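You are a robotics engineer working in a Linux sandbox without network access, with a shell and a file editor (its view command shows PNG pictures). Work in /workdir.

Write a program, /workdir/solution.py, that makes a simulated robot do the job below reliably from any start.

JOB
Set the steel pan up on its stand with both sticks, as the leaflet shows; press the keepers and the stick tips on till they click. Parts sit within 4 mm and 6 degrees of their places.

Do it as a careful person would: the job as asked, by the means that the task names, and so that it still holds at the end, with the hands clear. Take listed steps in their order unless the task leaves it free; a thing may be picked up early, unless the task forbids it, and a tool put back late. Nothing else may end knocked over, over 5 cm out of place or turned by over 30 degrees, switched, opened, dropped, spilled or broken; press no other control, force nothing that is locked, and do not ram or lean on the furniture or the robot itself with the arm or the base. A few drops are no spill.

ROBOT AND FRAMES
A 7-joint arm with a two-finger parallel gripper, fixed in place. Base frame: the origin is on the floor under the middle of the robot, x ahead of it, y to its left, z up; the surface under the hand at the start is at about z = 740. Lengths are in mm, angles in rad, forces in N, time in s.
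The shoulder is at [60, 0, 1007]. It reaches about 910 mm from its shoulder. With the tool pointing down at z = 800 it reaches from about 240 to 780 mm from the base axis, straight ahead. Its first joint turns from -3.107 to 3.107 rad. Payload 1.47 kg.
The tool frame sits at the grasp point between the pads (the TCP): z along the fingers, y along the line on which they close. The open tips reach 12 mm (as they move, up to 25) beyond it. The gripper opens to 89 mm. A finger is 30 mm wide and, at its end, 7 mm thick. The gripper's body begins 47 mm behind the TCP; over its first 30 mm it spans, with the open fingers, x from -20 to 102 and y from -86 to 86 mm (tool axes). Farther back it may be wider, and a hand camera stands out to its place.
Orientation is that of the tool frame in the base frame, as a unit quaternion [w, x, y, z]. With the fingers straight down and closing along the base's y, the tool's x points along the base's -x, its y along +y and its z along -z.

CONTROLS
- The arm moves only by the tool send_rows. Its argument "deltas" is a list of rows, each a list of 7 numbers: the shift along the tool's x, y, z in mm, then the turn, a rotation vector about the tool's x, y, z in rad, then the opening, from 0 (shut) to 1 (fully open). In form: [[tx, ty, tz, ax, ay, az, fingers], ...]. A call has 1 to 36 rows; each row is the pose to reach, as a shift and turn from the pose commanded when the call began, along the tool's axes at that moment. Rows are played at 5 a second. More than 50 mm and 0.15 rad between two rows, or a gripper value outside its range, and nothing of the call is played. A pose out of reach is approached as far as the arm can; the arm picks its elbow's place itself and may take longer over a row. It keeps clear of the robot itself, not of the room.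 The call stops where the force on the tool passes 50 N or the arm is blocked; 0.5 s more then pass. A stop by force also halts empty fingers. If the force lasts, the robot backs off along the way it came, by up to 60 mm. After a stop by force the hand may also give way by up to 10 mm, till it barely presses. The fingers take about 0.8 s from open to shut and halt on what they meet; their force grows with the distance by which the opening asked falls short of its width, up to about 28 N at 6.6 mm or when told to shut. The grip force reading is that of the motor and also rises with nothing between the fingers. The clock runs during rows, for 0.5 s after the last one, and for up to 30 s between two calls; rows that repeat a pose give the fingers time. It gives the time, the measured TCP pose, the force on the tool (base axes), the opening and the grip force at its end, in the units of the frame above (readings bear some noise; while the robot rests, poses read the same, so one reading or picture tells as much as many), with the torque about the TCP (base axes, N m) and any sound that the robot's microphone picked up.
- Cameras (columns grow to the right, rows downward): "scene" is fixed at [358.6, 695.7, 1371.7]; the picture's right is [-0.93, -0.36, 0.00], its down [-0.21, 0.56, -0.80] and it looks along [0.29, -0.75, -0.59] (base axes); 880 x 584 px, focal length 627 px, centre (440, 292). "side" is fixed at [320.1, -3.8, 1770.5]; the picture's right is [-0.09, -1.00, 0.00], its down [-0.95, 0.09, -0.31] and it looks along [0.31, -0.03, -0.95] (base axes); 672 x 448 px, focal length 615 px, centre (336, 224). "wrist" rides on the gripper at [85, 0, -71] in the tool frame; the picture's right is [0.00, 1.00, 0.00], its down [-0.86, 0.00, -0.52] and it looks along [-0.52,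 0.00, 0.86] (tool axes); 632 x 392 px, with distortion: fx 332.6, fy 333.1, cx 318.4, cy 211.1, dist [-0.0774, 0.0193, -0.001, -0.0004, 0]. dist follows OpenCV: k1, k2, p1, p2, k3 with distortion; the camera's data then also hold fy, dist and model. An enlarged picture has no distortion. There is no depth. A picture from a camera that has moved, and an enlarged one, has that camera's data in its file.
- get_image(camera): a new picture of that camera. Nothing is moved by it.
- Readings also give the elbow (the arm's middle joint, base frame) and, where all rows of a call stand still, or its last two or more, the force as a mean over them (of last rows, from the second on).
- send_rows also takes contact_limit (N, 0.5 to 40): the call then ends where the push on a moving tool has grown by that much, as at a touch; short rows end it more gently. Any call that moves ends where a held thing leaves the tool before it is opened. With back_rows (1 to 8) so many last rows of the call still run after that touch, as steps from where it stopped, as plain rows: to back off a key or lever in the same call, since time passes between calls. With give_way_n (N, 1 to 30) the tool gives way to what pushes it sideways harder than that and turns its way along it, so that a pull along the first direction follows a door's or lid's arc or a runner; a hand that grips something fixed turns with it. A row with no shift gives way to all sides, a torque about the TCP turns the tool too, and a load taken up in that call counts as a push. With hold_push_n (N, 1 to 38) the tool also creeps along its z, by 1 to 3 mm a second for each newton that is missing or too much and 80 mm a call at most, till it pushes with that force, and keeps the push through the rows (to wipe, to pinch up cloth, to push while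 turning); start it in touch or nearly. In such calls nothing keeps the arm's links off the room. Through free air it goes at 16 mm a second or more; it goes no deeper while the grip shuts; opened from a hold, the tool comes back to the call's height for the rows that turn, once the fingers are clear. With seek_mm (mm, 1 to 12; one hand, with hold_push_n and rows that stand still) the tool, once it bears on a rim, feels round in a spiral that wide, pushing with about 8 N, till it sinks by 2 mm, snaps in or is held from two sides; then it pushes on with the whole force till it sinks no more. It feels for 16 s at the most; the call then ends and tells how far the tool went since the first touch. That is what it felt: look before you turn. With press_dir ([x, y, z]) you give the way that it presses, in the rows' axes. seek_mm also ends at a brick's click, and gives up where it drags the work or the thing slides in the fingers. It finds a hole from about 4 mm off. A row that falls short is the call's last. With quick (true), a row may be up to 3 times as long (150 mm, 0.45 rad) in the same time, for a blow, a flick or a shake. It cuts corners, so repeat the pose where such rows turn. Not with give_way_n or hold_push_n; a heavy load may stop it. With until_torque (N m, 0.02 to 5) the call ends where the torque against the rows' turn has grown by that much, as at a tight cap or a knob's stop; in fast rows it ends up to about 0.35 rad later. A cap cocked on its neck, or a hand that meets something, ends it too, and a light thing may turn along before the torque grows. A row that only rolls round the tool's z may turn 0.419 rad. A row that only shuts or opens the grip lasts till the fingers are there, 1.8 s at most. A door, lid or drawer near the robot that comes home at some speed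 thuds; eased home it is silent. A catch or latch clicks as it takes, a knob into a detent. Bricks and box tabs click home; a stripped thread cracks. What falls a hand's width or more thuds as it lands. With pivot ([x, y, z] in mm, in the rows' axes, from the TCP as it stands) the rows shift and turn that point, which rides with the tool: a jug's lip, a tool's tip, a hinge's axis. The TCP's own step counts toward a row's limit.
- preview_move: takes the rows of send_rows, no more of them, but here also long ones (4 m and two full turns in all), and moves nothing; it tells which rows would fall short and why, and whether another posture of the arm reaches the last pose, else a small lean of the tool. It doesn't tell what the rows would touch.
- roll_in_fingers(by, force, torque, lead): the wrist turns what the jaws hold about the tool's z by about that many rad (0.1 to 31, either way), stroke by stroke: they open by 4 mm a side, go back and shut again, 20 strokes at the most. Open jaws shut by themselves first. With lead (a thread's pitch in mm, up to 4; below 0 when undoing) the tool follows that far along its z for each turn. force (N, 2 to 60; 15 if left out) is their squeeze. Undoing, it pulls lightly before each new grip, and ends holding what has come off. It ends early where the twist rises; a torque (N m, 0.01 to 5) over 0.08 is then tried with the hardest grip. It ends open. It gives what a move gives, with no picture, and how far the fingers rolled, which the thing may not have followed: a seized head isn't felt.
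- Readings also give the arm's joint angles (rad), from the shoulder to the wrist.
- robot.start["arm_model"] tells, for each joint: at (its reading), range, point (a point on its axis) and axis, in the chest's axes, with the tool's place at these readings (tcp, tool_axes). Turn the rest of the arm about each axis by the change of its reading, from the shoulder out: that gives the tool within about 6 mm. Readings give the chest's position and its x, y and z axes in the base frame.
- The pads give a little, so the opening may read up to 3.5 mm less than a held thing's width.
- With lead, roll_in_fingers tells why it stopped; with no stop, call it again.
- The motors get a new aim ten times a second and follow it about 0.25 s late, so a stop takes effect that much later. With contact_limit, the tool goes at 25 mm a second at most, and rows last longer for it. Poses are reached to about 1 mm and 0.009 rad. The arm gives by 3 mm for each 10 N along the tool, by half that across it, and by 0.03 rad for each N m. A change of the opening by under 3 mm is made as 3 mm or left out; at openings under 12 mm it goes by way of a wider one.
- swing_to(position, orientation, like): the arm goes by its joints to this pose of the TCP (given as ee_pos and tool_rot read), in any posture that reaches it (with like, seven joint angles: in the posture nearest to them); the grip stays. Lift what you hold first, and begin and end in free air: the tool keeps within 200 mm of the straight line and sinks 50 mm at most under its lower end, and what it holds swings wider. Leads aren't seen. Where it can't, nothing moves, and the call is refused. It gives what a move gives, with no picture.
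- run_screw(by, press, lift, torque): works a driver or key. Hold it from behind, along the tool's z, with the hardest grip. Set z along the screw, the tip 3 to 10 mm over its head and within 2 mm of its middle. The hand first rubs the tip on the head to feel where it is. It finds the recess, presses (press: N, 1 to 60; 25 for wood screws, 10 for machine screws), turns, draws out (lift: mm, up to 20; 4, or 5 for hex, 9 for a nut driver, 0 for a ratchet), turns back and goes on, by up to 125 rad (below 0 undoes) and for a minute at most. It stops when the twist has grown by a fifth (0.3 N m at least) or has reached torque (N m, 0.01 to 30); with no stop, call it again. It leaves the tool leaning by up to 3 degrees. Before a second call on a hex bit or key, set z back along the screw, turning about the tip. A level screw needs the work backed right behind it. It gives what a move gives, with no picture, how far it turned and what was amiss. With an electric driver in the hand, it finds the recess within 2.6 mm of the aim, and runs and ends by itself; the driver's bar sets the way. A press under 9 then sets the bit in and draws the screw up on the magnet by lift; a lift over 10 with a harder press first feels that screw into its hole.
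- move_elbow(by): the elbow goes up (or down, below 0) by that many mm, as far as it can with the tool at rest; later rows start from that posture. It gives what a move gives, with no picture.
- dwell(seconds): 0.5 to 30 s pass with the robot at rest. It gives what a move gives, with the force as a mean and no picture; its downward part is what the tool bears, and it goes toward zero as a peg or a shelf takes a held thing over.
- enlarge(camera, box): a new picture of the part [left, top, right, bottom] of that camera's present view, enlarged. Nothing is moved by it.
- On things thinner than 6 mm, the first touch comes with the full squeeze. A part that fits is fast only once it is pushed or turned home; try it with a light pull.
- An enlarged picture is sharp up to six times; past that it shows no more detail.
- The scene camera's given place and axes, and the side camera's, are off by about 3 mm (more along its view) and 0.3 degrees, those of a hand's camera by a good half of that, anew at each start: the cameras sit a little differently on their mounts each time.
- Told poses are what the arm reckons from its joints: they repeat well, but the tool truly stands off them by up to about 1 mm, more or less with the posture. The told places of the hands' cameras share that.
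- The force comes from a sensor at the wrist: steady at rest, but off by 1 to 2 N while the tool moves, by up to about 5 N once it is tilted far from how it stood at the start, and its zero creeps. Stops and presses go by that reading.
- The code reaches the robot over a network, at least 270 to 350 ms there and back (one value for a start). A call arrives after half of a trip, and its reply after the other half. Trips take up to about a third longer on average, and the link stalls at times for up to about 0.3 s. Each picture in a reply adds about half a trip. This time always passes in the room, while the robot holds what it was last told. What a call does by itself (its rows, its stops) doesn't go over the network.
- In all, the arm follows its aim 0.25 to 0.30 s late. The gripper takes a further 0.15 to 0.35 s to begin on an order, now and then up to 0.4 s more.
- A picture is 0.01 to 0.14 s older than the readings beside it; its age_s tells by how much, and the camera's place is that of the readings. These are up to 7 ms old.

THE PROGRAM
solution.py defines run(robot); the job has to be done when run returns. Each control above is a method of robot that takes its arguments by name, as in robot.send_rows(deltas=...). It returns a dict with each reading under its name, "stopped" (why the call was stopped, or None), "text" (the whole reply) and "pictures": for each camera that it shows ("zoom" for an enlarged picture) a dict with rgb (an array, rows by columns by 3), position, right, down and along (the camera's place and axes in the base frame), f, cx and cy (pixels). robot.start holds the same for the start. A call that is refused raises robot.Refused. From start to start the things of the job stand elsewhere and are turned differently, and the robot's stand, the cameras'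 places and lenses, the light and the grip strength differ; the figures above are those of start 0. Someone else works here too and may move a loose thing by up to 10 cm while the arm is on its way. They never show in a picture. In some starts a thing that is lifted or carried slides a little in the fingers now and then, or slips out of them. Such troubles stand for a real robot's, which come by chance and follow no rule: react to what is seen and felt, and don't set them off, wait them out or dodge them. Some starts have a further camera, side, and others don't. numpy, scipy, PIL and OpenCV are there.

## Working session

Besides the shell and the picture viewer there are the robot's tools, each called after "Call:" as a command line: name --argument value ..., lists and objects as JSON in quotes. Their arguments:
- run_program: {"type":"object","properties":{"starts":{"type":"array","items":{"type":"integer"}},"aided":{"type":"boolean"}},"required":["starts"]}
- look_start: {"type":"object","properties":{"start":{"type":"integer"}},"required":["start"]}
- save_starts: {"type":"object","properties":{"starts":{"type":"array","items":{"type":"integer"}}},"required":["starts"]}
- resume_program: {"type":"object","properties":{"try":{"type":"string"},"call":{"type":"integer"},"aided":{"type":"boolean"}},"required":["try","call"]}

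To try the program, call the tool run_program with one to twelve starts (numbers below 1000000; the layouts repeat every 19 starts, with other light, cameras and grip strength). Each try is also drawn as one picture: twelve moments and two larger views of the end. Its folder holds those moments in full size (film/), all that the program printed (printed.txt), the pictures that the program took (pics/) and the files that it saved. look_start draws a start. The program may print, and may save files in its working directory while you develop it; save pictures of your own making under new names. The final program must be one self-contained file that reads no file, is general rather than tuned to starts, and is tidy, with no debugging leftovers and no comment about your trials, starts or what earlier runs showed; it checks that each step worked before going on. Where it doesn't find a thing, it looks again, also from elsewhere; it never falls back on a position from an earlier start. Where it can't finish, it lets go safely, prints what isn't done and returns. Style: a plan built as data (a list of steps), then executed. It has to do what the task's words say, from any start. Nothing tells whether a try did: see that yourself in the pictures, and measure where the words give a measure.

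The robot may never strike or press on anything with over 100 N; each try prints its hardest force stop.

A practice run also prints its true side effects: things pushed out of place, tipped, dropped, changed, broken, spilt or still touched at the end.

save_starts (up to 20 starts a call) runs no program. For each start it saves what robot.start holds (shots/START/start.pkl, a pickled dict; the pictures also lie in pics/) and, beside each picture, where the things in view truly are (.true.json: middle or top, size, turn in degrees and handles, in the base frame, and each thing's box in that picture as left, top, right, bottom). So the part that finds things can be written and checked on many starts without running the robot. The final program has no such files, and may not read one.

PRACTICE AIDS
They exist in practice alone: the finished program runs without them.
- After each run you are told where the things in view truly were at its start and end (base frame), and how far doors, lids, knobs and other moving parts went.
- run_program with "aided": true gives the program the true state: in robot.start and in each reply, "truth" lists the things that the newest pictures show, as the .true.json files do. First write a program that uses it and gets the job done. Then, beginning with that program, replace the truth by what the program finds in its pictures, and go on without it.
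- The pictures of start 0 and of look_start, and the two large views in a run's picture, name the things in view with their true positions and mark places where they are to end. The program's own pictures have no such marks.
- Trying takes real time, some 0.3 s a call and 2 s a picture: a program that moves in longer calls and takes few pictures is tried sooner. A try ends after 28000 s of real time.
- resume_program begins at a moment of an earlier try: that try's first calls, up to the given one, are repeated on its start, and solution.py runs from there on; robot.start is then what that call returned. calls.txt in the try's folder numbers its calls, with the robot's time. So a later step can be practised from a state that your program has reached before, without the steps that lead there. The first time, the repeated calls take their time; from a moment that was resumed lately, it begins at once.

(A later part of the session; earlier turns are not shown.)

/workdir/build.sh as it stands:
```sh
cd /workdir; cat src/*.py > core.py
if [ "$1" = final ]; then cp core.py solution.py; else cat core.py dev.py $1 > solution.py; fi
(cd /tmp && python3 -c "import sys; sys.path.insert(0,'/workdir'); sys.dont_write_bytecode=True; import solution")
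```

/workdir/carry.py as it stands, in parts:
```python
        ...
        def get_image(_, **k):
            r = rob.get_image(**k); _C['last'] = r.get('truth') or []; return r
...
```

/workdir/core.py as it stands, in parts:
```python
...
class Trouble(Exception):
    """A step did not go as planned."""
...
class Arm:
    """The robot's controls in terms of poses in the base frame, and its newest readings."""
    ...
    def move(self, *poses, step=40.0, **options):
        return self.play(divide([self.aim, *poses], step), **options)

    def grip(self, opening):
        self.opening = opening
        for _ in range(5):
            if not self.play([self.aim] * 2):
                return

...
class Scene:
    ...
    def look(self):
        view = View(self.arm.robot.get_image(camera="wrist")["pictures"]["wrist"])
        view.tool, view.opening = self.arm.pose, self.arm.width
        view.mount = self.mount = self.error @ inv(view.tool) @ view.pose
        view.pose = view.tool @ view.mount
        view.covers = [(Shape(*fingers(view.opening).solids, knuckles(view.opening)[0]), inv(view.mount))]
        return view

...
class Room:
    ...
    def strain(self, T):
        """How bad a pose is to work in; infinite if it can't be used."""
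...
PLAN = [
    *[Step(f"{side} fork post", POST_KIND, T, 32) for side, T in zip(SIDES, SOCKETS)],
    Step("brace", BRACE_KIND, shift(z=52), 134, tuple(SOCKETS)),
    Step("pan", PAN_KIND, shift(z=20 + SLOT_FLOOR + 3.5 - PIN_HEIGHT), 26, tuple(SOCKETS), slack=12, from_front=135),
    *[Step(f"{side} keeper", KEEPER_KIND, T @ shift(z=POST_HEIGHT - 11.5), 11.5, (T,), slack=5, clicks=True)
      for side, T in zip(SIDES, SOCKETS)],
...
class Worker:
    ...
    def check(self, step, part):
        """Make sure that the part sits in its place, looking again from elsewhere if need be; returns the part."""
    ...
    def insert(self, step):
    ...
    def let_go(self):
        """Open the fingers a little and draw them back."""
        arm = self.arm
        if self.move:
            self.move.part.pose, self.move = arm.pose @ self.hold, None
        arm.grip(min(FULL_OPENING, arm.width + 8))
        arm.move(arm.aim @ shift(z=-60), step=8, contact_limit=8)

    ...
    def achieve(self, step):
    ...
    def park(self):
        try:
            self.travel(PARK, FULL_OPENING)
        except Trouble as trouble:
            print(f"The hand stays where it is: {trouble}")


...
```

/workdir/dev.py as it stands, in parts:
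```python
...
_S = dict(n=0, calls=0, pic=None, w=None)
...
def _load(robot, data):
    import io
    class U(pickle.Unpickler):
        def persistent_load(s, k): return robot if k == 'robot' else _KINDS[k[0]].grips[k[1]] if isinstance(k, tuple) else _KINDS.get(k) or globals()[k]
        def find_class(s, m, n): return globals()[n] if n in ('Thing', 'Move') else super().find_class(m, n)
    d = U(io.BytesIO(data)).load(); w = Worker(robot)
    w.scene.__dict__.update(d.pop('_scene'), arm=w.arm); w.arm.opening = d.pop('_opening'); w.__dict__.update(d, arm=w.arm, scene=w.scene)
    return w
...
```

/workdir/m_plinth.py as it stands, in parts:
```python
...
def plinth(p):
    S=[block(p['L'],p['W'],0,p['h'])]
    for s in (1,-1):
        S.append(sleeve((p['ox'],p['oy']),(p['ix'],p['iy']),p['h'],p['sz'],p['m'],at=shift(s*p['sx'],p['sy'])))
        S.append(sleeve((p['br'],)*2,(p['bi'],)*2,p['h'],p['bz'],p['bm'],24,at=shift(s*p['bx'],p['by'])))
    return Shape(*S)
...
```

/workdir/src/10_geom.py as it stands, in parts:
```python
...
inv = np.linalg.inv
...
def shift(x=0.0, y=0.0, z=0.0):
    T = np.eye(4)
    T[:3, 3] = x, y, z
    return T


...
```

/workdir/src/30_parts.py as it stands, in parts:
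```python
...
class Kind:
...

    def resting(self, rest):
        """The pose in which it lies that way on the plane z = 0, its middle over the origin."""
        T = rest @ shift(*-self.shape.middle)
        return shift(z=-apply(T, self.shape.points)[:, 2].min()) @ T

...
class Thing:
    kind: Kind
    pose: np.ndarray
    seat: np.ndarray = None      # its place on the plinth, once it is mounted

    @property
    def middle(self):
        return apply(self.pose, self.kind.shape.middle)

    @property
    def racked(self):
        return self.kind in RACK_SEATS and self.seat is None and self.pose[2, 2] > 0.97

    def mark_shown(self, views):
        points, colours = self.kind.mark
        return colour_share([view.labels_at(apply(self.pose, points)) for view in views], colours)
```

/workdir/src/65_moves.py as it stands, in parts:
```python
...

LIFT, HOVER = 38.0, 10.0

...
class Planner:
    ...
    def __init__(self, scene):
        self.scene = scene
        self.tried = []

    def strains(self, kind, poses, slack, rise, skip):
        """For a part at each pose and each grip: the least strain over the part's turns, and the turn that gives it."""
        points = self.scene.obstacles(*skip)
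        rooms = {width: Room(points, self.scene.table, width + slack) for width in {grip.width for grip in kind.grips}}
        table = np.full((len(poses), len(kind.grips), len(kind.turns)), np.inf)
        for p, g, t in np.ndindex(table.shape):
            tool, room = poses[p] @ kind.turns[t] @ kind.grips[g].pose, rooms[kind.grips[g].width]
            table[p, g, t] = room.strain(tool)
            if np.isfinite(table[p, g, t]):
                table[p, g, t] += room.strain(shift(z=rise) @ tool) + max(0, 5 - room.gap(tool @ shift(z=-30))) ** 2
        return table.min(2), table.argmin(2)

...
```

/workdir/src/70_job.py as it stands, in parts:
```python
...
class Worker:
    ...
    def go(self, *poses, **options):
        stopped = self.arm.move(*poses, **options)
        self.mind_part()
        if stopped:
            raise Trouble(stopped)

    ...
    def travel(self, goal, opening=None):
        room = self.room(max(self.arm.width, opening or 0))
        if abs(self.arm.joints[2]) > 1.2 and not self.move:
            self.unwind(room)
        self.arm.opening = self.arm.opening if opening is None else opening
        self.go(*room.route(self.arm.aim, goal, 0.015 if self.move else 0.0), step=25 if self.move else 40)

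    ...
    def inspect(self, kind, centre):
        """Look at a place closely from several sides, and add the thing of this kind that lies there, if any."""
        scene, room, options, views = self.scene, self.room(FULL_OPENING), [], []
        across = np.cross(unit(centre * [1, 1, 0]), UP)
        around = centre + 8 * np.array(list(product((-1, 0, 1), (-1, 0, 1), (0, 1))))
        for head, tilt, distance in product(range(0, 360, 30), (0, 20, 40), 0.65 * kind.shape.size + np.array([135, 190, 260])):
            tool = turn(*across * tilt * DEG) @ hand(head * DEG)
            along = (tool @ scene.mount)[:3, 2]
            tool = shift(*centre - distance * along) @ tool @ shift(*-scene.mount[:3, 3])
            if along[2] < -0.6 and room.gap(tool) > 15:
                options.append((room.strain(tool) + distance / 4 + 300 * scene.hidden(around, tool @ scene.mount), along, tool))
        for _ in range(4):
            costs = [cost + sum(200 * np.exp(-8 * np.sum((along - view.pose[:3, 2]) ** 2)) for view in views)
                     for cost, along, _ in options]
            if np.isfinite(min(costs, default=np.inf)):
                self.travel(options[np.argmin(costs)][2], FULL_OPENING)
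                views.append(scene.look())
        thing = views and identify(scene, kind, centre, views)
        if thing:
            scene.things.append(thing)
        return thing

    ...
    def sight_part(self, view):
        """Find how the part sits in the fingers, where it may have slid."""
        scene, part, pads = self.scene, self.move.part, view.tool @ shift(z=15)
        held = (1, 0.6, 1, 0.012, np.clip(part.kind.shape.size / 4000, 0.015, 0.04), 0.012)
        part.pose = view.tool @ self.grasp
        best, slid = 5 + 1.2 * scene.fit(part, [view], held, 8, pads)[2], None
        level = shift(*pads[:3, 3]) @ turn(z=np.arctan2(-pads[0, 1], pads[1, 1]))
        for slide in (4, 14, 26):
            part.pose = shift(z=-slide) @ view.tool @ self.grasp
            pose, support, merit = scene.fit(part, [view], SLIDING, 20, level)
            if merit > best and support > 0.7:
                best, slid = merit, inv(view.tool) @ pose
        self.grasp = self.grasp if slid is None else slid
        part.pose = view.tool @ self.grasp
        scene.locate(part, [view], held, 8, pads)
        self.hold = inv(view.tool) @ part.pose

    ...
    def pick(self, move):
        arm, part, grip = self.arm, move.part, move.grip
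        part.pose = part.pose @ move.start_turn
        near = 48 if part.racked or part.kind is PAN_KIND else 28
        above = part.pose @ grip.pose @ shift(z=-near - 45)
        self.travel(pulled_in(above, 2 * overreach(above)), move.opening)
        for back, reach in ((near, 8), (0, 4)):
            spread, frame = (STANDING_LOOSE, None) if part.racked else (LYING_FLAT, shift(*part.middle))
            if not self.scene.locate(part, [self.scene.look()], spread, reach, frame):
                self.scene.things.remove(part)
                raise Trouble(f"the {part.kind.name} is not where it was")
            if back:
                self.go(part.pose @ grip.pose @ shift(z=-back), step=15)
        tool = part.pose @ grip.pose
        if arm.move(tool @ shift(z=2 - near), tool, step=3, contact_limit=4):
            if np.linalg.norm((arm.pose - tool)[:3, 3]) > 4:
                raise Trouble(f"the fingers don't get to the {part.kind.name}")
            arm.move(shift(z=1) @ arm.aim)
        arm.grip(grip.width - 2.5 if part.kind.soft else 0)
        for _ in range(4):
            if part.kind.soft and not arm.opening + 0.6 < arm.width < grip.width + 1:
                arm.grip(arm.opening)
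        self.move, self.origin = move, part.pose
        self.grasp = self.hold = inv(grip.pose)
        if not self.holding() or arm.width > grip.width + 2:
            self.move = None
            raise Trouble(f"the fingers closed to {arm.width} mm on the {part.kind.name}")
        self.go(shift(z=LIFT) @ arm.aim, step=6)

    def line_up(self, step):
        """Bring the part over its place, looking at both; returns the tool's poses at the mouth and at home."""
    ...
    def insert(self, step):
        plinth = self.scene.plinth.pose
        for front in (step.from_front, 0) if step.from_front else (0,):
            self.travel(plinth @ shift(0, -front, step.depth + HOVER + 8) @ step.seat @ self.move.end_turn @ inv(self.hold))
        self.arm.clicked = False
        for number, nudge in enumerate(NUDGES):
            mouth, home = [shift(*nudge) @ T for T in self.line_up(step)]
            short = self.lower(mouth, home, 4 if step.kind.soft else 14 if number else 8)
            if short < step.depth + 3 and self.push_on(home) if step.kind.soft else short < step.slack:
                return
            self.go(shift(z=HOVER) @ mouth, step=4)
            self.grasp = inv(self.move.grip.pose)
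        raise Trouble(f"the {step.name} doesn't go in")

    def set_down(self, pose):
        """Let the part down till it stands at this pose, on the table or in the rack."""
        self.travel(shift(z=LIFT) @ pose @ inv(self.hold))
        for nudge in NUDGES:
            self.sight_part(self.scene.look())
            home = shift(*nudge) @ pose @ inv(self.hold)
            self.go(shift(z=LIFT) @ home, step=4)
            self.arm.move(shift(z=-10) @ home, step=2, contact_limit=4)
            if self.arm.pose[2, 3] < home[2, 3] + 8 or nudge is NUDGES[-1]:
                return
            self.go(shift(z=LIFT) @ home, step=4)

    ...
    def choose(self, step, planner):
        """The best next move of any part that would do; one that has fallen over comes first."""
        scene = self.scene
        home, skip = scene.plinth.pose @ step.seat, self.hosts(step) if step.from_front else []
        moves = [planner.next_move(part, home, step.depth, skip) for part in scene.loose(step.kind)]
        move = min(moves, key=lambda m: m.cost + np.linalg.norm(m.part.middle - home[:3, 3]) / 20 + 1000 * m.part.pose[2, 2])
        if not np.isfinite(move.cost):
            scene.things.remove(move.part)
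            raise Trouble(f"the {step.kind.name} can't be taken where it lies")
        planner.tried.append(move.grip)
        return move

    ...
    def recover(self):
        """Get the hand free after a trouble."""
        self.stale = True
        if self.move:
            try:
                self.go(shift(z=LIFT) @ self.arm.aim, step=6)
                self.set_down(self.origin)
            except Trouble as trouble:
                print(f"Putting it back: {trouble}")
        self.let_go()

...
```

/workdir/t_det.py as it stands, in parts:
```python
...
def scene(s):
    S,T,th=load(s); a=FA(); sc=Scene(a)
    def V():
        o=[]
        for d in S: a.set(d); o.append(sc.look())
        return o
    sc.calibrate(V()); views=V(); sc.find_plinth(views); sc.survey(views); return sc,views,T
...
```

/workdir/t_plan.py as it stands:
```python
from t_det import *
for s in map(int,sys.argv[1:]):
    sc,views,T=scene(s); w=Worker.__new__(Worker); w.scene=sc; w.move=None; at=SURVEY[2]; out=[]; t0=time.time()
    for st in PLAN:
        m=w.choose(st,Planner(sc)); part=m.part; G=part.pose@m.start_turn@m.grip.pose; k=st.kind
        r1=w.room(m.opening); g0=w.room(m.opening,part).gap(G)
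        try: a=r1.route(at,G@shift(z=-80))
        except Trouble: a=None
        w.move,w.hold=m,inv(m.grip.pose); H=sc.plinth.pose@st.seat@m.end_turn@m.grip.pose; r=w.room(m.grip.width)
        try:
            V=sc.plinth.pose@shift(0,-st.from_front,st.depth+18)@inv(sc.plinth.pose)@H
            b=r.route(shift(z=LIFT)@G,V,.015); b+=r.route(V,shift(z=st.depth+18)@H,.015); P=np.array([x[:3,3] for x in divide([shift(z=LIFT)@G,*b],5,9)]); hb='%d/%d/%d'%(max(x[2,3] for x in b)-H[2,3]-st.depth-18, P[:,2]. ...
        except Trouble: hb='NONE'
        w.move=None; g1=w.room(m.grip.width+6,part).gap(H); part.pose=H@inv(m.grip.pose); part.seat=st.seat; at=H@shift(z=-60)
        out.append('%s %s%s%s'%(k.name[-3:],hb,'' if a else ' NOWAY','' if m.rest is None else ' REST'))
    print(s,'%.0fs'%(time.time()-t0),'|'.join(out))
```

```bash
cd /workdir && awk '/^PERFORM/{n++} n>=1 && n<=2' runs/037_start55/log.txt | grep -v -E "^  err|STATE" | sed -E 's/ +/ /g' | cut -c1-230 | head -75
```

```text
PERFORM right fork post cpu 1
LOOK_AROUND fork post cpu 1
 route [[570, -280, 1080]] gap 30
 mv 9s [570.3, -280.5, 1081.1] F [-0.1, 0.0, -0.2] M [0.0, -0.02, 0.01] w 88.8 0.1 j [ 0.1 -0.7 0.4 0.9 -0.8] 
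 route [[570, 0, 1080]] gap 30
 mv 12s [569.4, -0.8, 1080.9] F [-0.3, -0.1, -0.1] M [0.01, -0.05, 0.01] w 88.8 0.0 j [ 0.2 -0.2 -0.1 0.7 0.1] 
 route [[570, 280, 1080]] gap 30
 mv 15s [569.6, 280.4, 1080.6] F [0.1, 0.1, -0.2] M [-0.01, -0.02, -0.01] w 88.8 0.1 j [ 0.4 0.2 -0.4 0.9 0.8] 
 chose grip 2 cost 16 [724. 312. 905.] tilt 14 cam +0.2 j [0.2 1.1 0.8] over 0 -> seat [ 631. -163. 912.] tilt 14 cam +0.2 j [0.1 0.7 0.3] over 0
PICK cpu 9
 route [[703, 318, 996]] gap 30
 mv 26s [702.6, 317.5, 997.9] F [-0.2, -0.1, -0.5] M [0.0, -0.05, 0.01] w 34.0 0.0 j [ 0.4 0.2 -0.3 1.3 0.8] 
 see [6] fork post OK [ 0.3 -0. -0. ] [-0. 0.1 -0.2] sup 0.90 col 0.93 at [725.7 310.8 751.7]
 mv 29s [713.1, 314.2, 952.3] F [0.2, 0.1, 0.0] M [-0.01, 0.03, -0.01] w 34.0 0.1 j [ 0.4 0.1 -0.3 1.2 0.8] 
 see [7] fork post OK [-0.2 -0.1 -0.1] [-0. -0. -0.2] sup 0.90 col 0.90 at [725.7 311. 751.6]
 mv 33s [724.8, 312.0, 905.3] F [0.0, -0.1, 0.1] M [0.02, -0.01, 0.0] w 34.0 0.1 j [ 0.4 0.1 -0.3 1.2 0.8] 
 mv 35s [724.2, 312.9, 905.3] F [-0.1, 0.0, -0.1] M [0.04, -0.01, 0.01] w 16.0 27.7 j [ 0.4 0.1 -0.3 1.2 0.8] 
 mv 38s [724.3, 312.7, 945.0] F [0.0, 0.1, 2.1] M [0.04, -0.02, 0.01] w 0.0 22.1 j [ 0.4 0.1 -0.3 1.3 0.8] stopped in row 7: the held thing left the tool; the commanded pose is now the measured one 
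 TROUBLE in pick the fork post has left the fingers
 TROUBLE in perform the fork post has left the fingers
RECOVER cpu 9
 mv 39s [724.1, 312.4, 945.5] F [0.1, -0.1, 1.1] M [0.01, 0.0, 0.0] w 8.0 0.0 j [ 0.4 0.1 -0.3 1.3 0.8] 
 mv 42s [710.1, 316.5, 1002.8] F [0.1, 0.1, -0.1] M [-0.02, 0.01, 0.0] w 8.0 0.1 j [ 0.5 0.1 -0.3 1.4 0.8] 
PERFORM right fork post cpu 9
LOOK_AROUND fork post cpu 9
 route [[570, 280, 1080]] gap 30
 mv 45s [570.3, 279.9, 1079.5] F [0.1, 0.0, 0.1] M [0.0, 0.02, 0.01] w 88.8 0.0 j [ 0.4 0.2 -0.4 0.9 0.8] 
 route [[570, 0, 1080]] gap 30
 mv 47s [569.6, -0.6, 1080.1] F [0.2, 0.2, -0.1] M [-0.02, 0.01, -0.01] w 88.8 0.0 j [ 0.2 -0.2 -0.1 0.7 0. ] 
 route [[570, -280, 1080]] gap 30
 mv 50s [570.8, -279.8, 1080.2] F [0.2, -0.2, -0.1] M [0.01, 0.0, 0.0] w 88.8 0.1 j [ 0. -0.6 0.4 0.9 -0.8] 
 PATCHES fork post []
 route [[475, -305, 1065], [380, -330, 1050]] gap 30
 mv 54s [379.1, -330.3, 1049.4] F [-0.2, 0.1, -0.1] M [0.0, -0.03, 0.0] w 88.8 0.1 j [-0.2 -0.5 -0.2 0.9 0.1] 
 route [[640, -200, 1050]] gap 30
 mv 57s [640.6, -199.5, 1048.7] F [0.0, 0.2, 0.2] M [-0.02, 0.01, 0.0] w 88.8 0.1 j [ 0. -0.4 0.1 0.5 -0.1] 
 route [[400, 0, 1050]] gap 30
 mv 60s [399.8, -0.5, 1049.6] F [0.0, -0.2, 0.1] M [0.04, 0.01, 0.01] w 88.8 0.1 j [ 0.1 -0.1 -0.1 1. 0.1] 
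 route [[640, 200, 1050]] gap 30
 mv 64s [639.7, 199.1, 1049.4] F [0.0, -0.5, 0.2] M [0.05, 0.01, 0.03] w 88.8 0.0 j [ 0.3 0. -0. 0.5 0.1] 
 route [[380, 330, 1050]] gap 30
 mv 67s [380.6, 330.2, 1050.6] F [-0.1, -0.1, 0.0] M [0.02, -0.01, 0.0] w 88.8 0.1 j [0.5 0.2 0.1 0.9 0. ] 
 PATCHES fork post [[743.0, 320.0, 857.0]]
INSPECT fork post cpu 13
 route [[731, 321, 1000]] gap 30
 mv 74s [731.9, 320.5, 996.8] F [0.4, -0.4, -0.7] M [0.08, 0.04, 0.04] w 88.8 0.1 j [ 0.4 0.1 -0.1 1.1 -0.1] 
 route [[719, 321, 995], [706, 321, 991], [693, 321, 986], [680, 321, 982], [667, 322, 978]] gap 30
 mv 79s [667.5, 322.2, 978.6] F [0.3, -0.4, -0.2] M [0.06, 0.03, 0.01] w 88.8 0.1 j [ 0.2 0.4 -0.3 0.9 -2. ] 
 route [[606, 288, 981], [609, 283, 981], [613, 277, 981], [616, 271, 981], [619, 265, 981], [623, 260, 981], [626, 254, 981], [629, 248, 981], [633, 243, 981], [636, 237, 981], [701, 263, 981]] gap 30
 mv 88s [634.1, 239.5, 981.5] F [0.2, -0.1, 0.3] M [0.02, 0.03, 0.0] w 88.8 0.0 j [ 0.5 -0.1 0.2 0.8 1.6] 
 mv 91s [700.7, 264.1, 982.0] F [0.2, 0.0, -0.2] M [0.01, 0.02, 0.0] w 88.8 0.1 j [ 0.5 -0.2 0.1 0.9 1.9] 
 route [[711, 270, 986], [722, 276, 990], [732, 282, 994]] gap 30
 mv 94s [732.5, 282.3, 994.8] F [0.3, -0.3, -0.2] M [0.05, 0.02, 0.02] w 88.8 0.2 j [ 0.4 0. -0. 1. 0.9] 
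 IDENT [16, 17, 18, 19] fork post near [743. 320. 857.] -> (array([725.6, 310.9, 833.9]), 'up', array([0., 0., 1.]), 'z axis', array([ 0., -0., 1.])) 1.8s 0.88/134 0.48/-59 0.15/-146 0.19/-149 0.22/-133 0.23/-126 0.25/-145 0.21/-1
 chose grip 2 cost 16 [724. 311. 905.] tilt 14 cam +0.2 j [0.2 1.1 0.8] over 0 -> seat [ 631. -163. 914.] tilt 14 cam +0.2 j [0.1 0.7 0.3] over 0
PICK cpu 17
 route [[702, 317, 995]] gap 30
 mv 98s [702.3, 316.7, 995.1] F [0.0, 0.1, -0.2] M [-0.01, -0.02, 0.0] w 33.5 0.0 j [ 0.5 -0. -0.2 1.3 0.8] 
 see [20] fork post OK [ 0.2 0.2 -0. ] [-0.1 0. 0.2] sup 0.93 col 0.93 at [725.8 310.7 750.9]
 mv 100s [712.9, 314.0, 950.9] F [0.0, 0.1, 0.0] M [0.0, -0.01, 0.0] w 33.5 0.1 j [ 0.5 -0. -0.2 1.2 0.8] 
 see [21] fork post OK [ 0.2 -0.1 -0. ] [ 0. -0.1 0.5] sup 0.90 col 0.90 at [725.6 310.5 750.9]
 mv 106s [723.9, 311.4, 904.2] F [0.3, 0.0, -0.4] M [0.0, 0.03, 0.0] w 33.5 0.0 j [ 0.5 -0. -0.2 1.1 0.8] 
 mv 108s [723.8, 311.5, 904.1] F [0.3, 0.0, -0.3] M [0.03, 0.02, 0.01] w 16.0 27.8 j [ 0.5 -0. -0.2 1.1 0.8] 
 mv 110s [724.3, 310.8, 942.4] F [0.3, -0.3, -0.6] M [0.04, 0.03, 0.01] w 16.0 27.7 j [ 0.5 -0. -0.2 1.2 0.8] 
INSERT right fork post cpu 17
 route [[539, 212, 942], [564, -142, 942], [564, -142, 964], [631, -163, 964]] gap 13
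 mv 114s [547.7, 152.3, 972.4] F [0.2, -0.4, -0.6] M [0.04, 0.02, 0.01] w 0.0 22.7 j [ 0.4 -0.1 -0.2 0.8 0.6] stopped in row 13: the held thing left the tool; the commanded pose is now the measured one 
 TROUBLE in insert the fork post has left the fingers
 TROUBLE in perform the fork post has left the fingers
RECOVER cpu 18
 mv 115s [548.4, 154.4, 975.4] F [0.3, -0.1, -0.2] M [0.02, 0.03, 0.01] w 8.0 0.1 j [ 0.4 -0.1 -0.2 0.8 0.6] 
 mv 118s [531.0, 156.2, 1033.2] F [0.4, 0.0, -0.2] M [0.01, 0.05, 0.01] w 8.0 0.1 j [ 0.4 -0. -0.2 0.9 0.6] 
```

```bash
cd /workdir && grep -n -E " 1(0[89]|1[0-9])(\.[0-9])? ?s" runs/037_start55/calls.txt | cut -c1-300 | head; head -3 runs/037_start55/calls.txt | cut -c1-200; ls runs/037_start55/film; for r in 020_start14 020_start6 036_start17 021_start17 020_start3; do echo $r; grep -B4 -m1 'has left the fingers' runs/$r/log.txt | grep -E 'route| mv ' | sed -E 's/ M \[[^]]*\]//' | cut -c1-220; done
```

```text
51:51 109.7 s send_rows
52:52 113.6 s send_rows
53:53 115.2 s send_rows
54:54 118.4 s send_rows
1 4.1 s swing_to
2 4.3 s get_image
3 6.7 s send_rows
00_0s.png
01_89s.png
02_157s.png
03_346s.png
04_702s.png
05_986s.png
06_1370s.png
07_1694s.png
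08_2320s.png
09_3178s.png
10_3527s.png
11_4098s.png
020_start14
  route [[646, 297, 982], [573, -139, 982], [573, -139, 962]] gap 18
  mv 39s [617.8, 137.4, 982.8] F [0.2, 0.0, -0.4] w 0.0 22.7 j [0.1 0.2 0.2] stopped in row 11: the held thing left the tool; the commanded pose is now the measured one 
020_start6
  route [[648, 319, 944], [629, -140, 964]] gap 17
  mv 38s [632.0, -88.8, 962.6] F [0.4, -0.4, -0.2] w 0.0 22.6 j [-0.2  0.2  0.1] stopped in row 20: the held thing left the tool; the commanded pose is now the measured one 
036_start17
  route [[671, 287, 986], [633, -163, 986]] gap 8
  mv 50s [649.6, 23.7, 986.8] F [0.1, 0.2, 0.1] w 0.0 22.5 j [-0.   0.1 -0.   0.9  0.1] stopped in row 16: the held thing left the tool; the commanded pose is now the measured one 
021_start17
  route [[703, -74, 974], [635, -76, 974]] gap 18
  mv 109s [741.1, -71.0, 884.2] F [0.2, -0.2, 0.3] w 0.0 22.6 j [ 0.1 -0.  -0.5  1.3  1.7] stopped in row 4: the held thing left the tool; the commanded pose is now the measured one 
020_start3
  mv 101s [750.1, -91.1, 770.5] F [-0.2, -0.3, -0.3] w 24.0 27.7 j [ 0.1  1.  -0.1]  
  mv 102s [750.1, -90.7, 798.9] F [-0.1, -0.4, -0.3] w 0.0 22.5 j [ 0.1  0.9 -0.1] stopped in row 6: the held thing left the tool; the commanded pose is now the measured one 
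```

```bash
cd /workdir && python3 - <<'E'
import cv2, numpy as np
ims=[cv2.resize(cv2.imread('runs/037_start55/o%03d.jpg'%n),None,fx=.5,fy=.5,interpolation=cv2.INTER_AREA) for n in (21,22,25,29)]
cv2.imwrite('/tmp/a.png',np.vstack([np.hstack(ims[:2]),np.hstack(ims[2:])]))
E
```

```text
[ WARN:0@0.017] global loadsave.cpp:275 findDecoder imread_('runs/037_start55/o025.jpg'): can't open/read file: check file path/integrity
Traceback (most recent call last):
  File "<stdin>", line 2, in <module>
cv2.error: OpenCV(4.12.0) /io/opencv/modules/imgproc/src/resize.cpp:4208: error: (-215:Assertion failed) !ssize.empty() in function 'resize'
```

View /tmp/a.png

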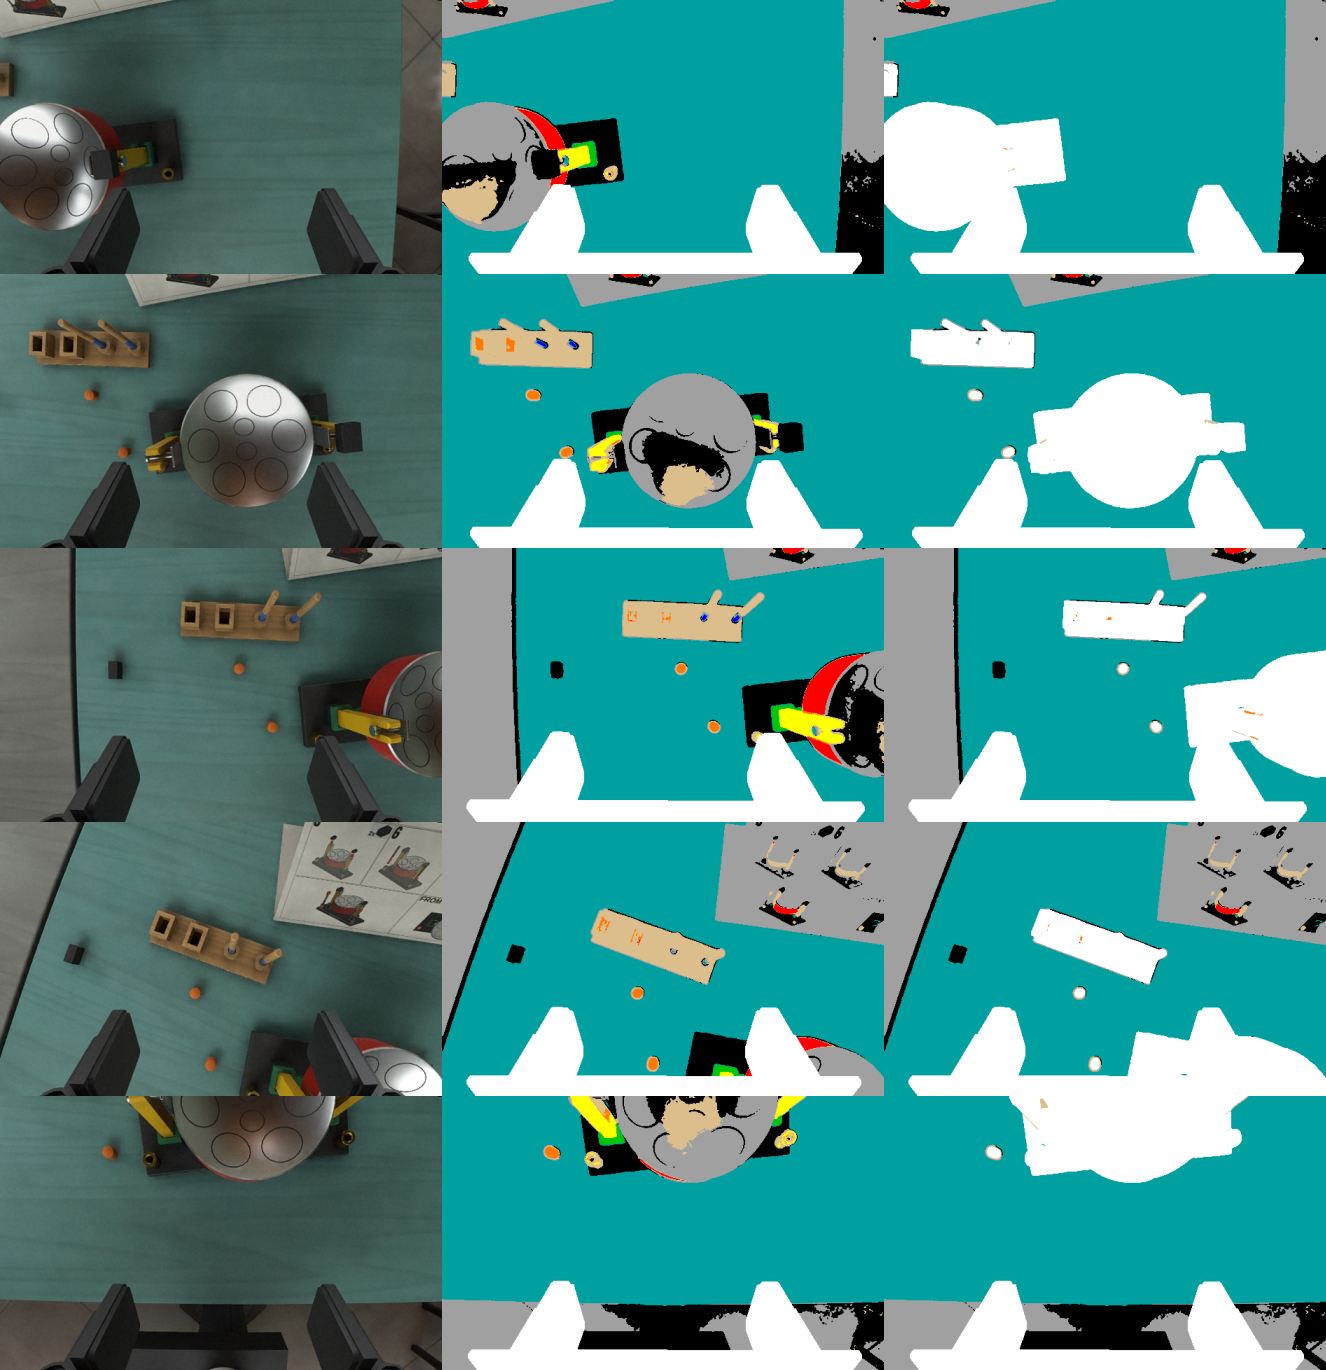

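```bash
cd /workdir && cat mkresume.sh res.sh; cat > /tmp/t55.py <<'E'

def run(robot):
    arm = Arm(robot); arm.opening = 0
    def tell(tag):
        r = robot.get_image(camera='scene')
        print(tag, arm.pose[:3, 3].round(1), arm.width, arm.force, arm.joints, [(t['name'][-6:], t['centre'], t.get('tilt')) for t in r['truth'] if 'post' in t['name']])
    tell('lifted'); robot.get_image(camera='wrist')
    A = arm.aim
    for k in (1, 2, 4, 6, 9):
        arm.move(shift(*(np.array([539, 212, 942]) - A[:3, 3]) * k / 9) @ A, step=25); tell(k)
E
bash build.sh /tmp/t55.py; grep -B1 -A3 "^INSERT right fork post" runs/037_start55/log.txt | head -3; grep STATE runs/037_start55/log.txt | head -6
```

```text
#!/bin/bash
# mkresume.sh runs/xxx N test.py : dev build with state N embedded as _DATA, test.py defines run()
cd /workdir
python3 - "$1" "$2" <<'PY' > /tmp/state.py
import sys,base64
d=open('%s/state%03d.pkl'%(sys.argv[1],int(sys.argv[2])),'rb').read()
print("import base64,zlib\n_DATA=zlib.decompress(base64.b64decode(%r))"%base64.b64encode(__import__('zlib').compress(d)).decode())
PY
cat /tmp/state.py $3 > /tmp/extra.py; bash build.sh /tmp/extra.py
#!/bin/bash
# res.sh RUN STATE NSTEPS [drop list] : dev build that goes on from a saved state
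cd /workdir; sed "s/@WANT@/${4:-none}/" inject.py | sed "s/for w in WANT\]/for w in WANT if w != 'none']/" > /tmp/t1.py
cat >> /tmp/t1.py <<PY

def run(robot):
    w = _load(robot, _DATA); _S['n'] = 0
    left = [s for s in PLAN if not any(np.allclose(t.seat, s.seat) for t in w.scene.mounted())][:$3]
    while left and w.achieve(left[0]): left.pop(0)
    w.park(); print('left', [s.name for s in left])
PY
bash mkresume.sh runs/$1 $2 /tmp/t1.py
STATE 51 insert
INSERT right fork post cpu 17
  route [[539, 212, 942], [564, -142, 942], [564, -142, 964], [631, -163, 964]] gap 13
STATE 4 perform
STATE 17 recover
STATE 19 perform
STATE 51 insert
STATE 52 recover
STATE 54 perform
```

Call:
resume_program --try "037_start55" --call 51 --aided true

```text
start 55: the program ran to its end; ended at 119 s after 12 calls; force stops 0; side effects: pan post1 is still touched; pan post1 does not stay where it was left; picture: runs/038_start55/film.png
truly, at the start (base frame, mm): steel pan plinth middle [635.0, -51.0, 766.0], turned -92.0 degrees; yellow fork post middle [740.0, 370.0, 835.0], turned -104.0 degrees; pan stick middle [710.0, 248.0, 819.0], turned -104.0 degrees; yellow fork post middle [725.0, 311.0, 835.0], turned -104.0 degrees; pan stick middle [697.0, 195.0, 819.0], turned -104.0 degrees; green brace middle [772.0, -43.0, 746.0], turned -89.0 degrees; steel pan middle [661.0, -369.0, 791.0], turned 14.0 degrees; black keeper middle [550.0, 316.0, 748.0], turned -127.0 degrees; orange stick tip middle [468.0, 173.0, 750.0], turned -119.0 degrees; black keeper middle [542.0, 224.0, 748.0], turned -68.0 degrees; orange stick tip middle [519.0, 145.0, 750.0], turned -78.0 degrees
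truly, at the end (base frame, mm): steel pan plinth middle [635.0, -51.0, 766.0], turned -92.0 degrees; yellow fork post middle [591.0, 301.0, 871.0], turned -97.0 degrees; pan stick middle [582.0, 185.0, 836.0], turned -99.0 degrees; yellow fork post middle [579.0, 239.0, 863.0], turned -96.0 degrees; pan stick middle [574.0, 131.0, 826.0], turned -99.0 degrees; green brace middle [772.0, -43.0, 746.0], turned -89.0 degrees; steel pan middle [661.0, -369.0, 791.0], turned 14.0 degrees; black keeper middle [550.0, 316.0, 748.0], turned -127.0 degrees; orange stick tip middle [468.0, 173.0, 750.0], turned -119.0 degrees; black keeper middle [542.0, 224.0, 748.0], turned -68.0 degrees; orange stick tip middle [519.0, 145.0, 750.0], turned -78.0 degrees; post holder middle [612.0, 226.0, 786.0], turned -98.0 degrees
lifted [724.2 311.  942.3] 16.0 [ 0.3 -0.3 -0.6] [ 0.49  0.91 -0.01  0.83 -0.17  1.23  0.77] [('k post', [740.0, 370.0, 835.0], 0), ('k post', [725.0, 311.0, 838.0], 1), ('holder', [718.0, 282.0, 758.0], 0)]
1 [703.6 300.2 941.5] 16.0 [ 0.8  0.3 -0.9] [ 0.49  0.75 -0.01  1.09 -0.17  1.12  0.79] [('k post', [738.0, 368.0, 835.0], 0), ('k post', [715.0, 305.0, 840.0], 8), ('holder', [717.0, 281.0, 758.0], 0)]
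2 [683.5 288.2 942.1] 16.0 [ 1.1  0.2 -0.9] [ 0.49  0.65 -0.01  1.26 -0.18  1.06  0.8 ] [('k post', [721.0, 357.0, 835.0], 1), ('k post', [697.0, 294.0, 840.0], 10), ('holder', [701.0, 271.0, 758.0], 1)]
4 [641.9 267.2 942.3] 16.0 [ 1.3  1.  -0.4] [ 0.49  0.46 -0.01  1.55 -0.19  0.95  0.82] [('k post', [681.0, 335.0, 836.0], 2), ('k post', [657.0, 273.0, 840.0], 11), ('holder', [663.0, 249.0, 759.0], 2)]
6 [601.1 246.2 943.5] 16.0 [1.9 1.8 0.5] [ 0.48  0.3  -0.01  1.78 -0.2   0.88  0.83] [('k post', [642.0, 317.0, 838.0], 3), ('k post', [618.0, 252.0, 842.0], 12), ('holder', [627.0, 229.0, 760.0], 3)]
9 [540.2 222.4 957.5] 15.5 [-0.6 10.6 18.1] [ 0.48  0.06 -0.    2.07 -0.21  0.81  0.85] [('k post', [591.0, 301.0, 871.0], 27), ('k post', [579.0, 239.0, 863.0], 30), ('holder', [612.0, 226.0, 786.0], 21)]
```

```bash
cd /workdir && python3 - <<'E'
def sub(p, *pairs):
    s=open(p).read()
    for a,b in pairs:
        assert s.count(a)==1,(p,a,s.count(a)); s=s.replace(a,b)
    open(p,'w').write(s)
sub('src/30_parts.py',('''    def resting(self, rest):''','''    @property
    def sag(self):
        """How far it can slide down in the fingers and still be held."""
        return min(0.7 * np.ptp(self.shape.points[:, 2]), 42)

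    def resting(self, rest):'''))
sub('src/65_moves.py',('LIFT, HOVER = 38.0, 10.0','LIFT, HOVER = 30.0, 10.0'),
 ("room.strain(shift(z=rise) @ tool)","room.strain(shift(z=rise + kind.sag) @ tool)"),
 ('''        self.tried = []
''','''        self.tried = []
        self.blanks = 0              # how often it has found no move at all
'''))
sub('src/70_job.py',
 ('''        self.go(shift(z=LIFT) @ arm.aim, step=6)

    def line_up''','''        self.lift()

    def lift(self):
        self.go(shift(z=LIFT + self.move.part.kind.sag) @ self.arm.aim, step=6)

    def line_up'''),
 ('''        for _ in range(4):
            view = self.scene.look()
            self.sight_part(view)''','''        for _ in range(5):
            view = self.scene.look()
            self.sight_part(view)'''),
 ('''        plinth = self.scene.plinth.pose
        for front in (step.from_front, 0) if step.from_front else (0,):
            self.travel(plinth @ shift(0, -front, step.depth + HOVER + 8) @ step.seat @ self.move.end_turn @ inv(self.hold))
''','''        for front in (step.from_front, 0) if step.from_front else (0,):
            over = self.scene.plinth.pose @ shift(0, -front, step.depth + HOVER + step.kind.sag)
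            self.travel(over @ step.seat @ self.move.end_turn @ inv(self.hold))
'''),
 ("self.travel(shift(z=LIFT) @ pose @ inv(self.hold))","self.travel(shift(z=LIFT + self.move.part.kind.sag) @ pose @ inv(self.hold))"),
 ('''                self.go(shift(z=LIFT) @ self.arm.aim, step=6)
                self.set_down''','''                self.lift()
                self.set_down'''),
 ("for slide in (4, 14, 26):","for slide in np.arange(4, part.kind.sag + 1, 10):"),
 ('''            raise Trouble(f"the {step.kind.name} can't be taken where it lies")''','''            planner.blanks += 1
            raise (Trouble if planner.blanks < 3 else DeadEnd)(f"the {step.kind.name} can't be taken where it lies")'''))
E
sed -i 's/shift(z=LIFT)@G/shift(z=LIFT+k.sag)@G/g; s/st.depth+18/st.depth+10+k.sag/g' t_plan.py; bash build.sh; sed -n 9,12p t_plan.py | cut -c150-420; (python3 t_plan.py 20 21 22 23 24 25 > /tmp/p1 & python3 t_plan.py 26 27 28 29 30 31 > /tmp/p2; wait; cat /tmp/p1 /tmp/p2 | cut -c1-190); ls shots
```

```text
FT+k.sag)@G,*b],5,9)]); hb='%d/%d/%d'%(max(x[2,3] for x in b)-H[2,3]-st.depth-18, P[:,2].mean()-G[2,3], 5*len(P))
20 11s ost 34/72/540|ost 34/72/380|ace 0/155/305|pan 34/117/480|per 3/115/590|per 3/125/370|ick 103/136/635|ick 34/77/250|tip 6/97/640|tip 6/114/230
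21 11s ost 33/72/505|ost 34/72/340|ace 0/149/265|pan 103/182/615|per 3/126/675|per 3/109/370|ick 103/143/565|ick 34/76/255|tip 6/159/520|tip 6/134/290
22 13s ost 34/72/530|ost 34/72/365|ace 0/151/340|pan 78/163/665|per 3/116/635|per 3/126/340|ick 34/76/645|ick 34/77/220|tip 6/88/600|tip 6/85/340
23 12s ost 34/72/520|ost 34/72/340|ace 0/148/265|pan 34/140/525|per 3/116/600|per 3/126/340|ick 103/136/605|ick 34/75/230|tip 6/160/560|tip 6/139/220
24 13s ost 34/72/510|ost 34/72/330|ace 0/143/240|pan 34/100/525|per 3/117/675|per 3/126/365|ick 103/136/620|ick 34/77/220|tip 6/158/525|tip 6/136/210
25 12s ost 34/72/560|ost 34/72/390|ace 0/135/255|pan 34/103/500|per 3/124/715|per 3/108/440|ick 103/136/660|ick 34/79/265|tip 6/104/580|tip 6/113/245
26 10s ost 33/72/570|ost 34/72/390|ace 0/154/295|pan 34/113/540|per 3/124/535|per 3/126/385|ick 34/74/605|ick 34/80/200|tip 6/104/610|tip 6/137/220
27 11s ost 34/72/535|ost 34/72/380|ace 0/157/310|pan 34/141/475|per 3/107/665|per 3/126/300|ick 34/76/630|ick 34/78/230|tip 26/176/535|tip 6/137/210
28 13s ost 34/72/540|ost 34/72/380|ace 0/154/360|pan 33/119/425|per 3/144/625|per 3/107/360|ick 103/144/590|ick 34/78/290|tip 6/111/645|tip 6/97/300
29 11s ost 34/72/530|ost 34/73/330|ace 0/159/330|pan 34/120/460|per 3/109/705|per 3/126/310|ick 34/76/625|ick 34/81/195|tip 6/113/445|tip 6/97/285
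30 13s ost 34/72/510|ost 34/73/335|ace 0/153/285|pan 34/100/545|per 3/125/710|per 3/127/270|ick 103/136/615|ick 34/75/240|tip 6/97/635|tip 6/114/245
31 12s ost 34/72/510|ost 34/73/320|ace 0/145/250|pan 34/122/440|per 3/116/640|per 3/146/295|ick 78/120/605|ick 34/77/210|tip 6/98/650|tip 6/114/245
0
1
10
11
12
13
14
15
16
17
18
2
3
4
5
6
7
8
9
```

```bash
cd /workdir && cat > /tmp/t55.py <<'E'

def run(robot):
    w = _load(robot, _DATA); _S['n'] = 0; step = PLAN[0]; part = w.move.part
    w.go(shift(z=34) @ w.arm.aim, step=6)
    w.insert(step); w.let_go(); w.check(step, part).seat = step.seat
    left = list(PLAN[1:])
    while left and w.achieve(left[0]): left.pop(0)
    w.park(); print('left', [s.name for s in left])
E
bash mkresume.sh runs/037_start55 51 /tmp/t55.py
```

```text
(no output)
```

Call:
resume_program --try "037_start55" --call 51

```text
start 55: the program crashed; ended at 164 s after 30 calls; force stops 0; side effects: pan post1 is still touched; picture: runs/039_start55/film.png
truly, at the start (base frame, mm): steel pan plinth middle [635.0, -51.0, 766.0], turned -92.0 degrees; yellow fork post middle [740.0, 370.0, 835.0], turned -104.0 degrees; pan stick middle [710.0, 248.0, 819.0], turned -104.0 degrees; yellow fork post middle [725.0, 311.0, 835.0], turned -104.0 degrees; pan stick middle [697.0, 195.0, 819.0], turned -104.0 degrees; green brace middle [772.0, -43.0, 746.0], turned -89.0 degrees; steel pan middle [661.0, -369.0, 791.0], turned 14.0 degrees; black keeper middle [550.0, 316.0, 748.0], turned -127.0 degrees; orange stick tip middle [468.0, 173.0, 750.0], turned -119.0 degrees; black keeper middle [542.0, 224.0, 748.0], turned -68.0 degrees; orange stick tip middle [519.0, 145.0, 750.0], turned -78.0 degrees
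truly, at the end (base frame, mm): steel pan plinth middle [635.0, -51.0, 766.0], turned -92.0 degrees; yellow fork post middle [740.0, 370.0, 835.0], turned -104.0 degrees; pan stick middle [710.0, 248.0, 819.0], turned -104.0 degrees; yellow fork post middle [625.0, -141.0, 852.0], turned -93.0 degrees; pan stick middle [697.0, 195.0, 819.0], turned -104.0 degrees; green brace middle [772.0, -43.0, 746.0], turned -89.0 degrees; steel pan middle [661.0, -369.0, 791.0], turned 14.0 degrees; black keeper middle [550.0, 316.0, 748.0], turned -127.0 degrees; orange stick tip middle [468.0, 173.0, 750.0], turned -119.0 degrees; black keeper middle [542.0, 224.0, 748.0], turned -68.0 degrees; orange stick tip middle [519.0, 145.0, 750.0], turned -78.0 degrees; leaflet middle [960.0, 64.0, 873.0], turned -92.0 degrees
Traceback (most recent call last):
  File "solution.py", line 1660, in run
    w.insert(step); w.let_go(); w.check(step, part).seat = step.seat
    ~~~~~~~~^^^^^^
  File "solution.py", line 1526, in <lambda>
    old = getattr(cls, name); setattr(cls, name, lambda *a, **k: fn(old, *a, **k))
                                                                 ~~^^^^^^^^^^^^^^
  File "solution.py", line 1611, in f
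    return old(s, *a, **k)
  File "solution.py", line 1526, in <lambda>
    old = getattr(cls, name); setattr(cls, name, lambda *a, **k: fn(old, *a, **k))
                                                                 ~~^^^^^^^^^^^^^^
  File "solution.py", line 1564, in f
    try: return old(s, *a, **k)
                ~~~^^^^^^^^^^^^
  File "solution.py", line 1400, in insert
    raise Trouble(f"the {step.name} doesn't go in")
<run_path>.Trouble: the right fork post doesn't go in
```

```bash
cd /workdir && grep -v -E "^  err|STATE" runs/039_start55/log.txt | sed -E 's/ M \[[^]]*\]//; s/ j \[[^]]*\]//; s/ +/ /g' | cut -c1-170 | head -24; python3 - <<'E'
import cv2, numpy as np
ims=[cv2.imread('runs/039_start55/o%03d.jpg'%n)[130:784,300:1000] for n in (1,2)]
cv2.imwrite('/tmp/a.png',np.hstack(ims))
E
```

```text
 mv 110s [724.2, 311.0, 942.3] F [0.3, -0.3, -0.6] w 16.0 27.3 
 mv 112s [723.8, 311.8, 975.8] F [0.3, -0.1, -1.2] w 16.0 27.7 
INSERT right fork post cpu 0
 route [[662, 278, 976], [631, -163, 976], [631, -163, 998]] gap 21
 mv 117s [632.0, -163.2, 997.9] F [0.4, -0.1, -0.5] w 15.5 28.1 
 see [1] fork post NO [ 0.8 -0.4 0.2] [ 0. -0.4 -0. ] sup 0.40 col -1.00 at [ 633.5 -163.9 844.1]
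 HELD 1 fork post 0.40/-8 0.43/-7 0.64/7 0.64/17 
 see [1] plinth OK [ 0.2 -0.9 -1.1] [ 0. -0.1 -0.1] sup 0.92 col 0.86 at [634.9 -51.4 740. ]
 mv 122s [630.5, -163.2, 955.3] F [0.3, 0.1, -0.6] w 15.5 27.2 
 see [2] fork post NO [ 0.3 -2.8 -0.9] [-1.9 -0.3 0.2] sup 0.37 col -1.00 at [ 631.7 -163.9 801.5]
 HELD 2 fork post 0.37/-13 0.37/-14 0.38/-11 0.61/12 
 see [2] plinth OK [-0.1 0.8 -1.1] [ 0.1 -0.1 0.1] sup 0.92 col 0.87 at [635.7 -51.3 740. ]
 mv 126s [630.8, -163.6, 944.3] F [0.3, -0.3, 0.7] w 15.5 27.6 stopped in row 12: touch 
 SHORT 30.5
 mv 127s [630.8, -163.0, 955.1] F [0.3, 0.0, -0.6] w 15.5 27.7 
 see [3] fork post NO [-0.9 -0.9 0.2] [-0.2 0.4 0. ] sup 0.32 col -1.00 at [ 632. -162.4 801.3]
 HELD 3 fork post 0.32/-19 0.43/-10 0.49/-5 0.62/13 
 see [3] plinth OK [-0.3 -1. -1.2] [ 0. -0.1 -0.1] sup 0.90 col 0.88 at [634.7 -51. 740. ]
 mv 129s [629.6, -162.6, 955.7] F [0.3, -0.1, -0.2] w 15.5 28.3 
 see [4] fork post NO [-0. -1.2 -0.1] [-0.3 -0.1 0.1] sup 0.38 col -1.00 at [ 630.8 -162. 801.9]
 HELD 4 fork post 0.38/-14 0.48/-8 0.57/-2 0.60/10 
 see [4] plinth OK [ 0.4 0.7 -1.3] [ 0.1 -0.1 0. ] sup 0.90 col 0.87 at [635.4 -51.4 740. ]
 mv 134s [632.1, -166.1, 943.1] F [0.3, -0.1, 0.1] w 15.5 27.6 stopped in row 12: touch 
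 SHORT 29.3
```

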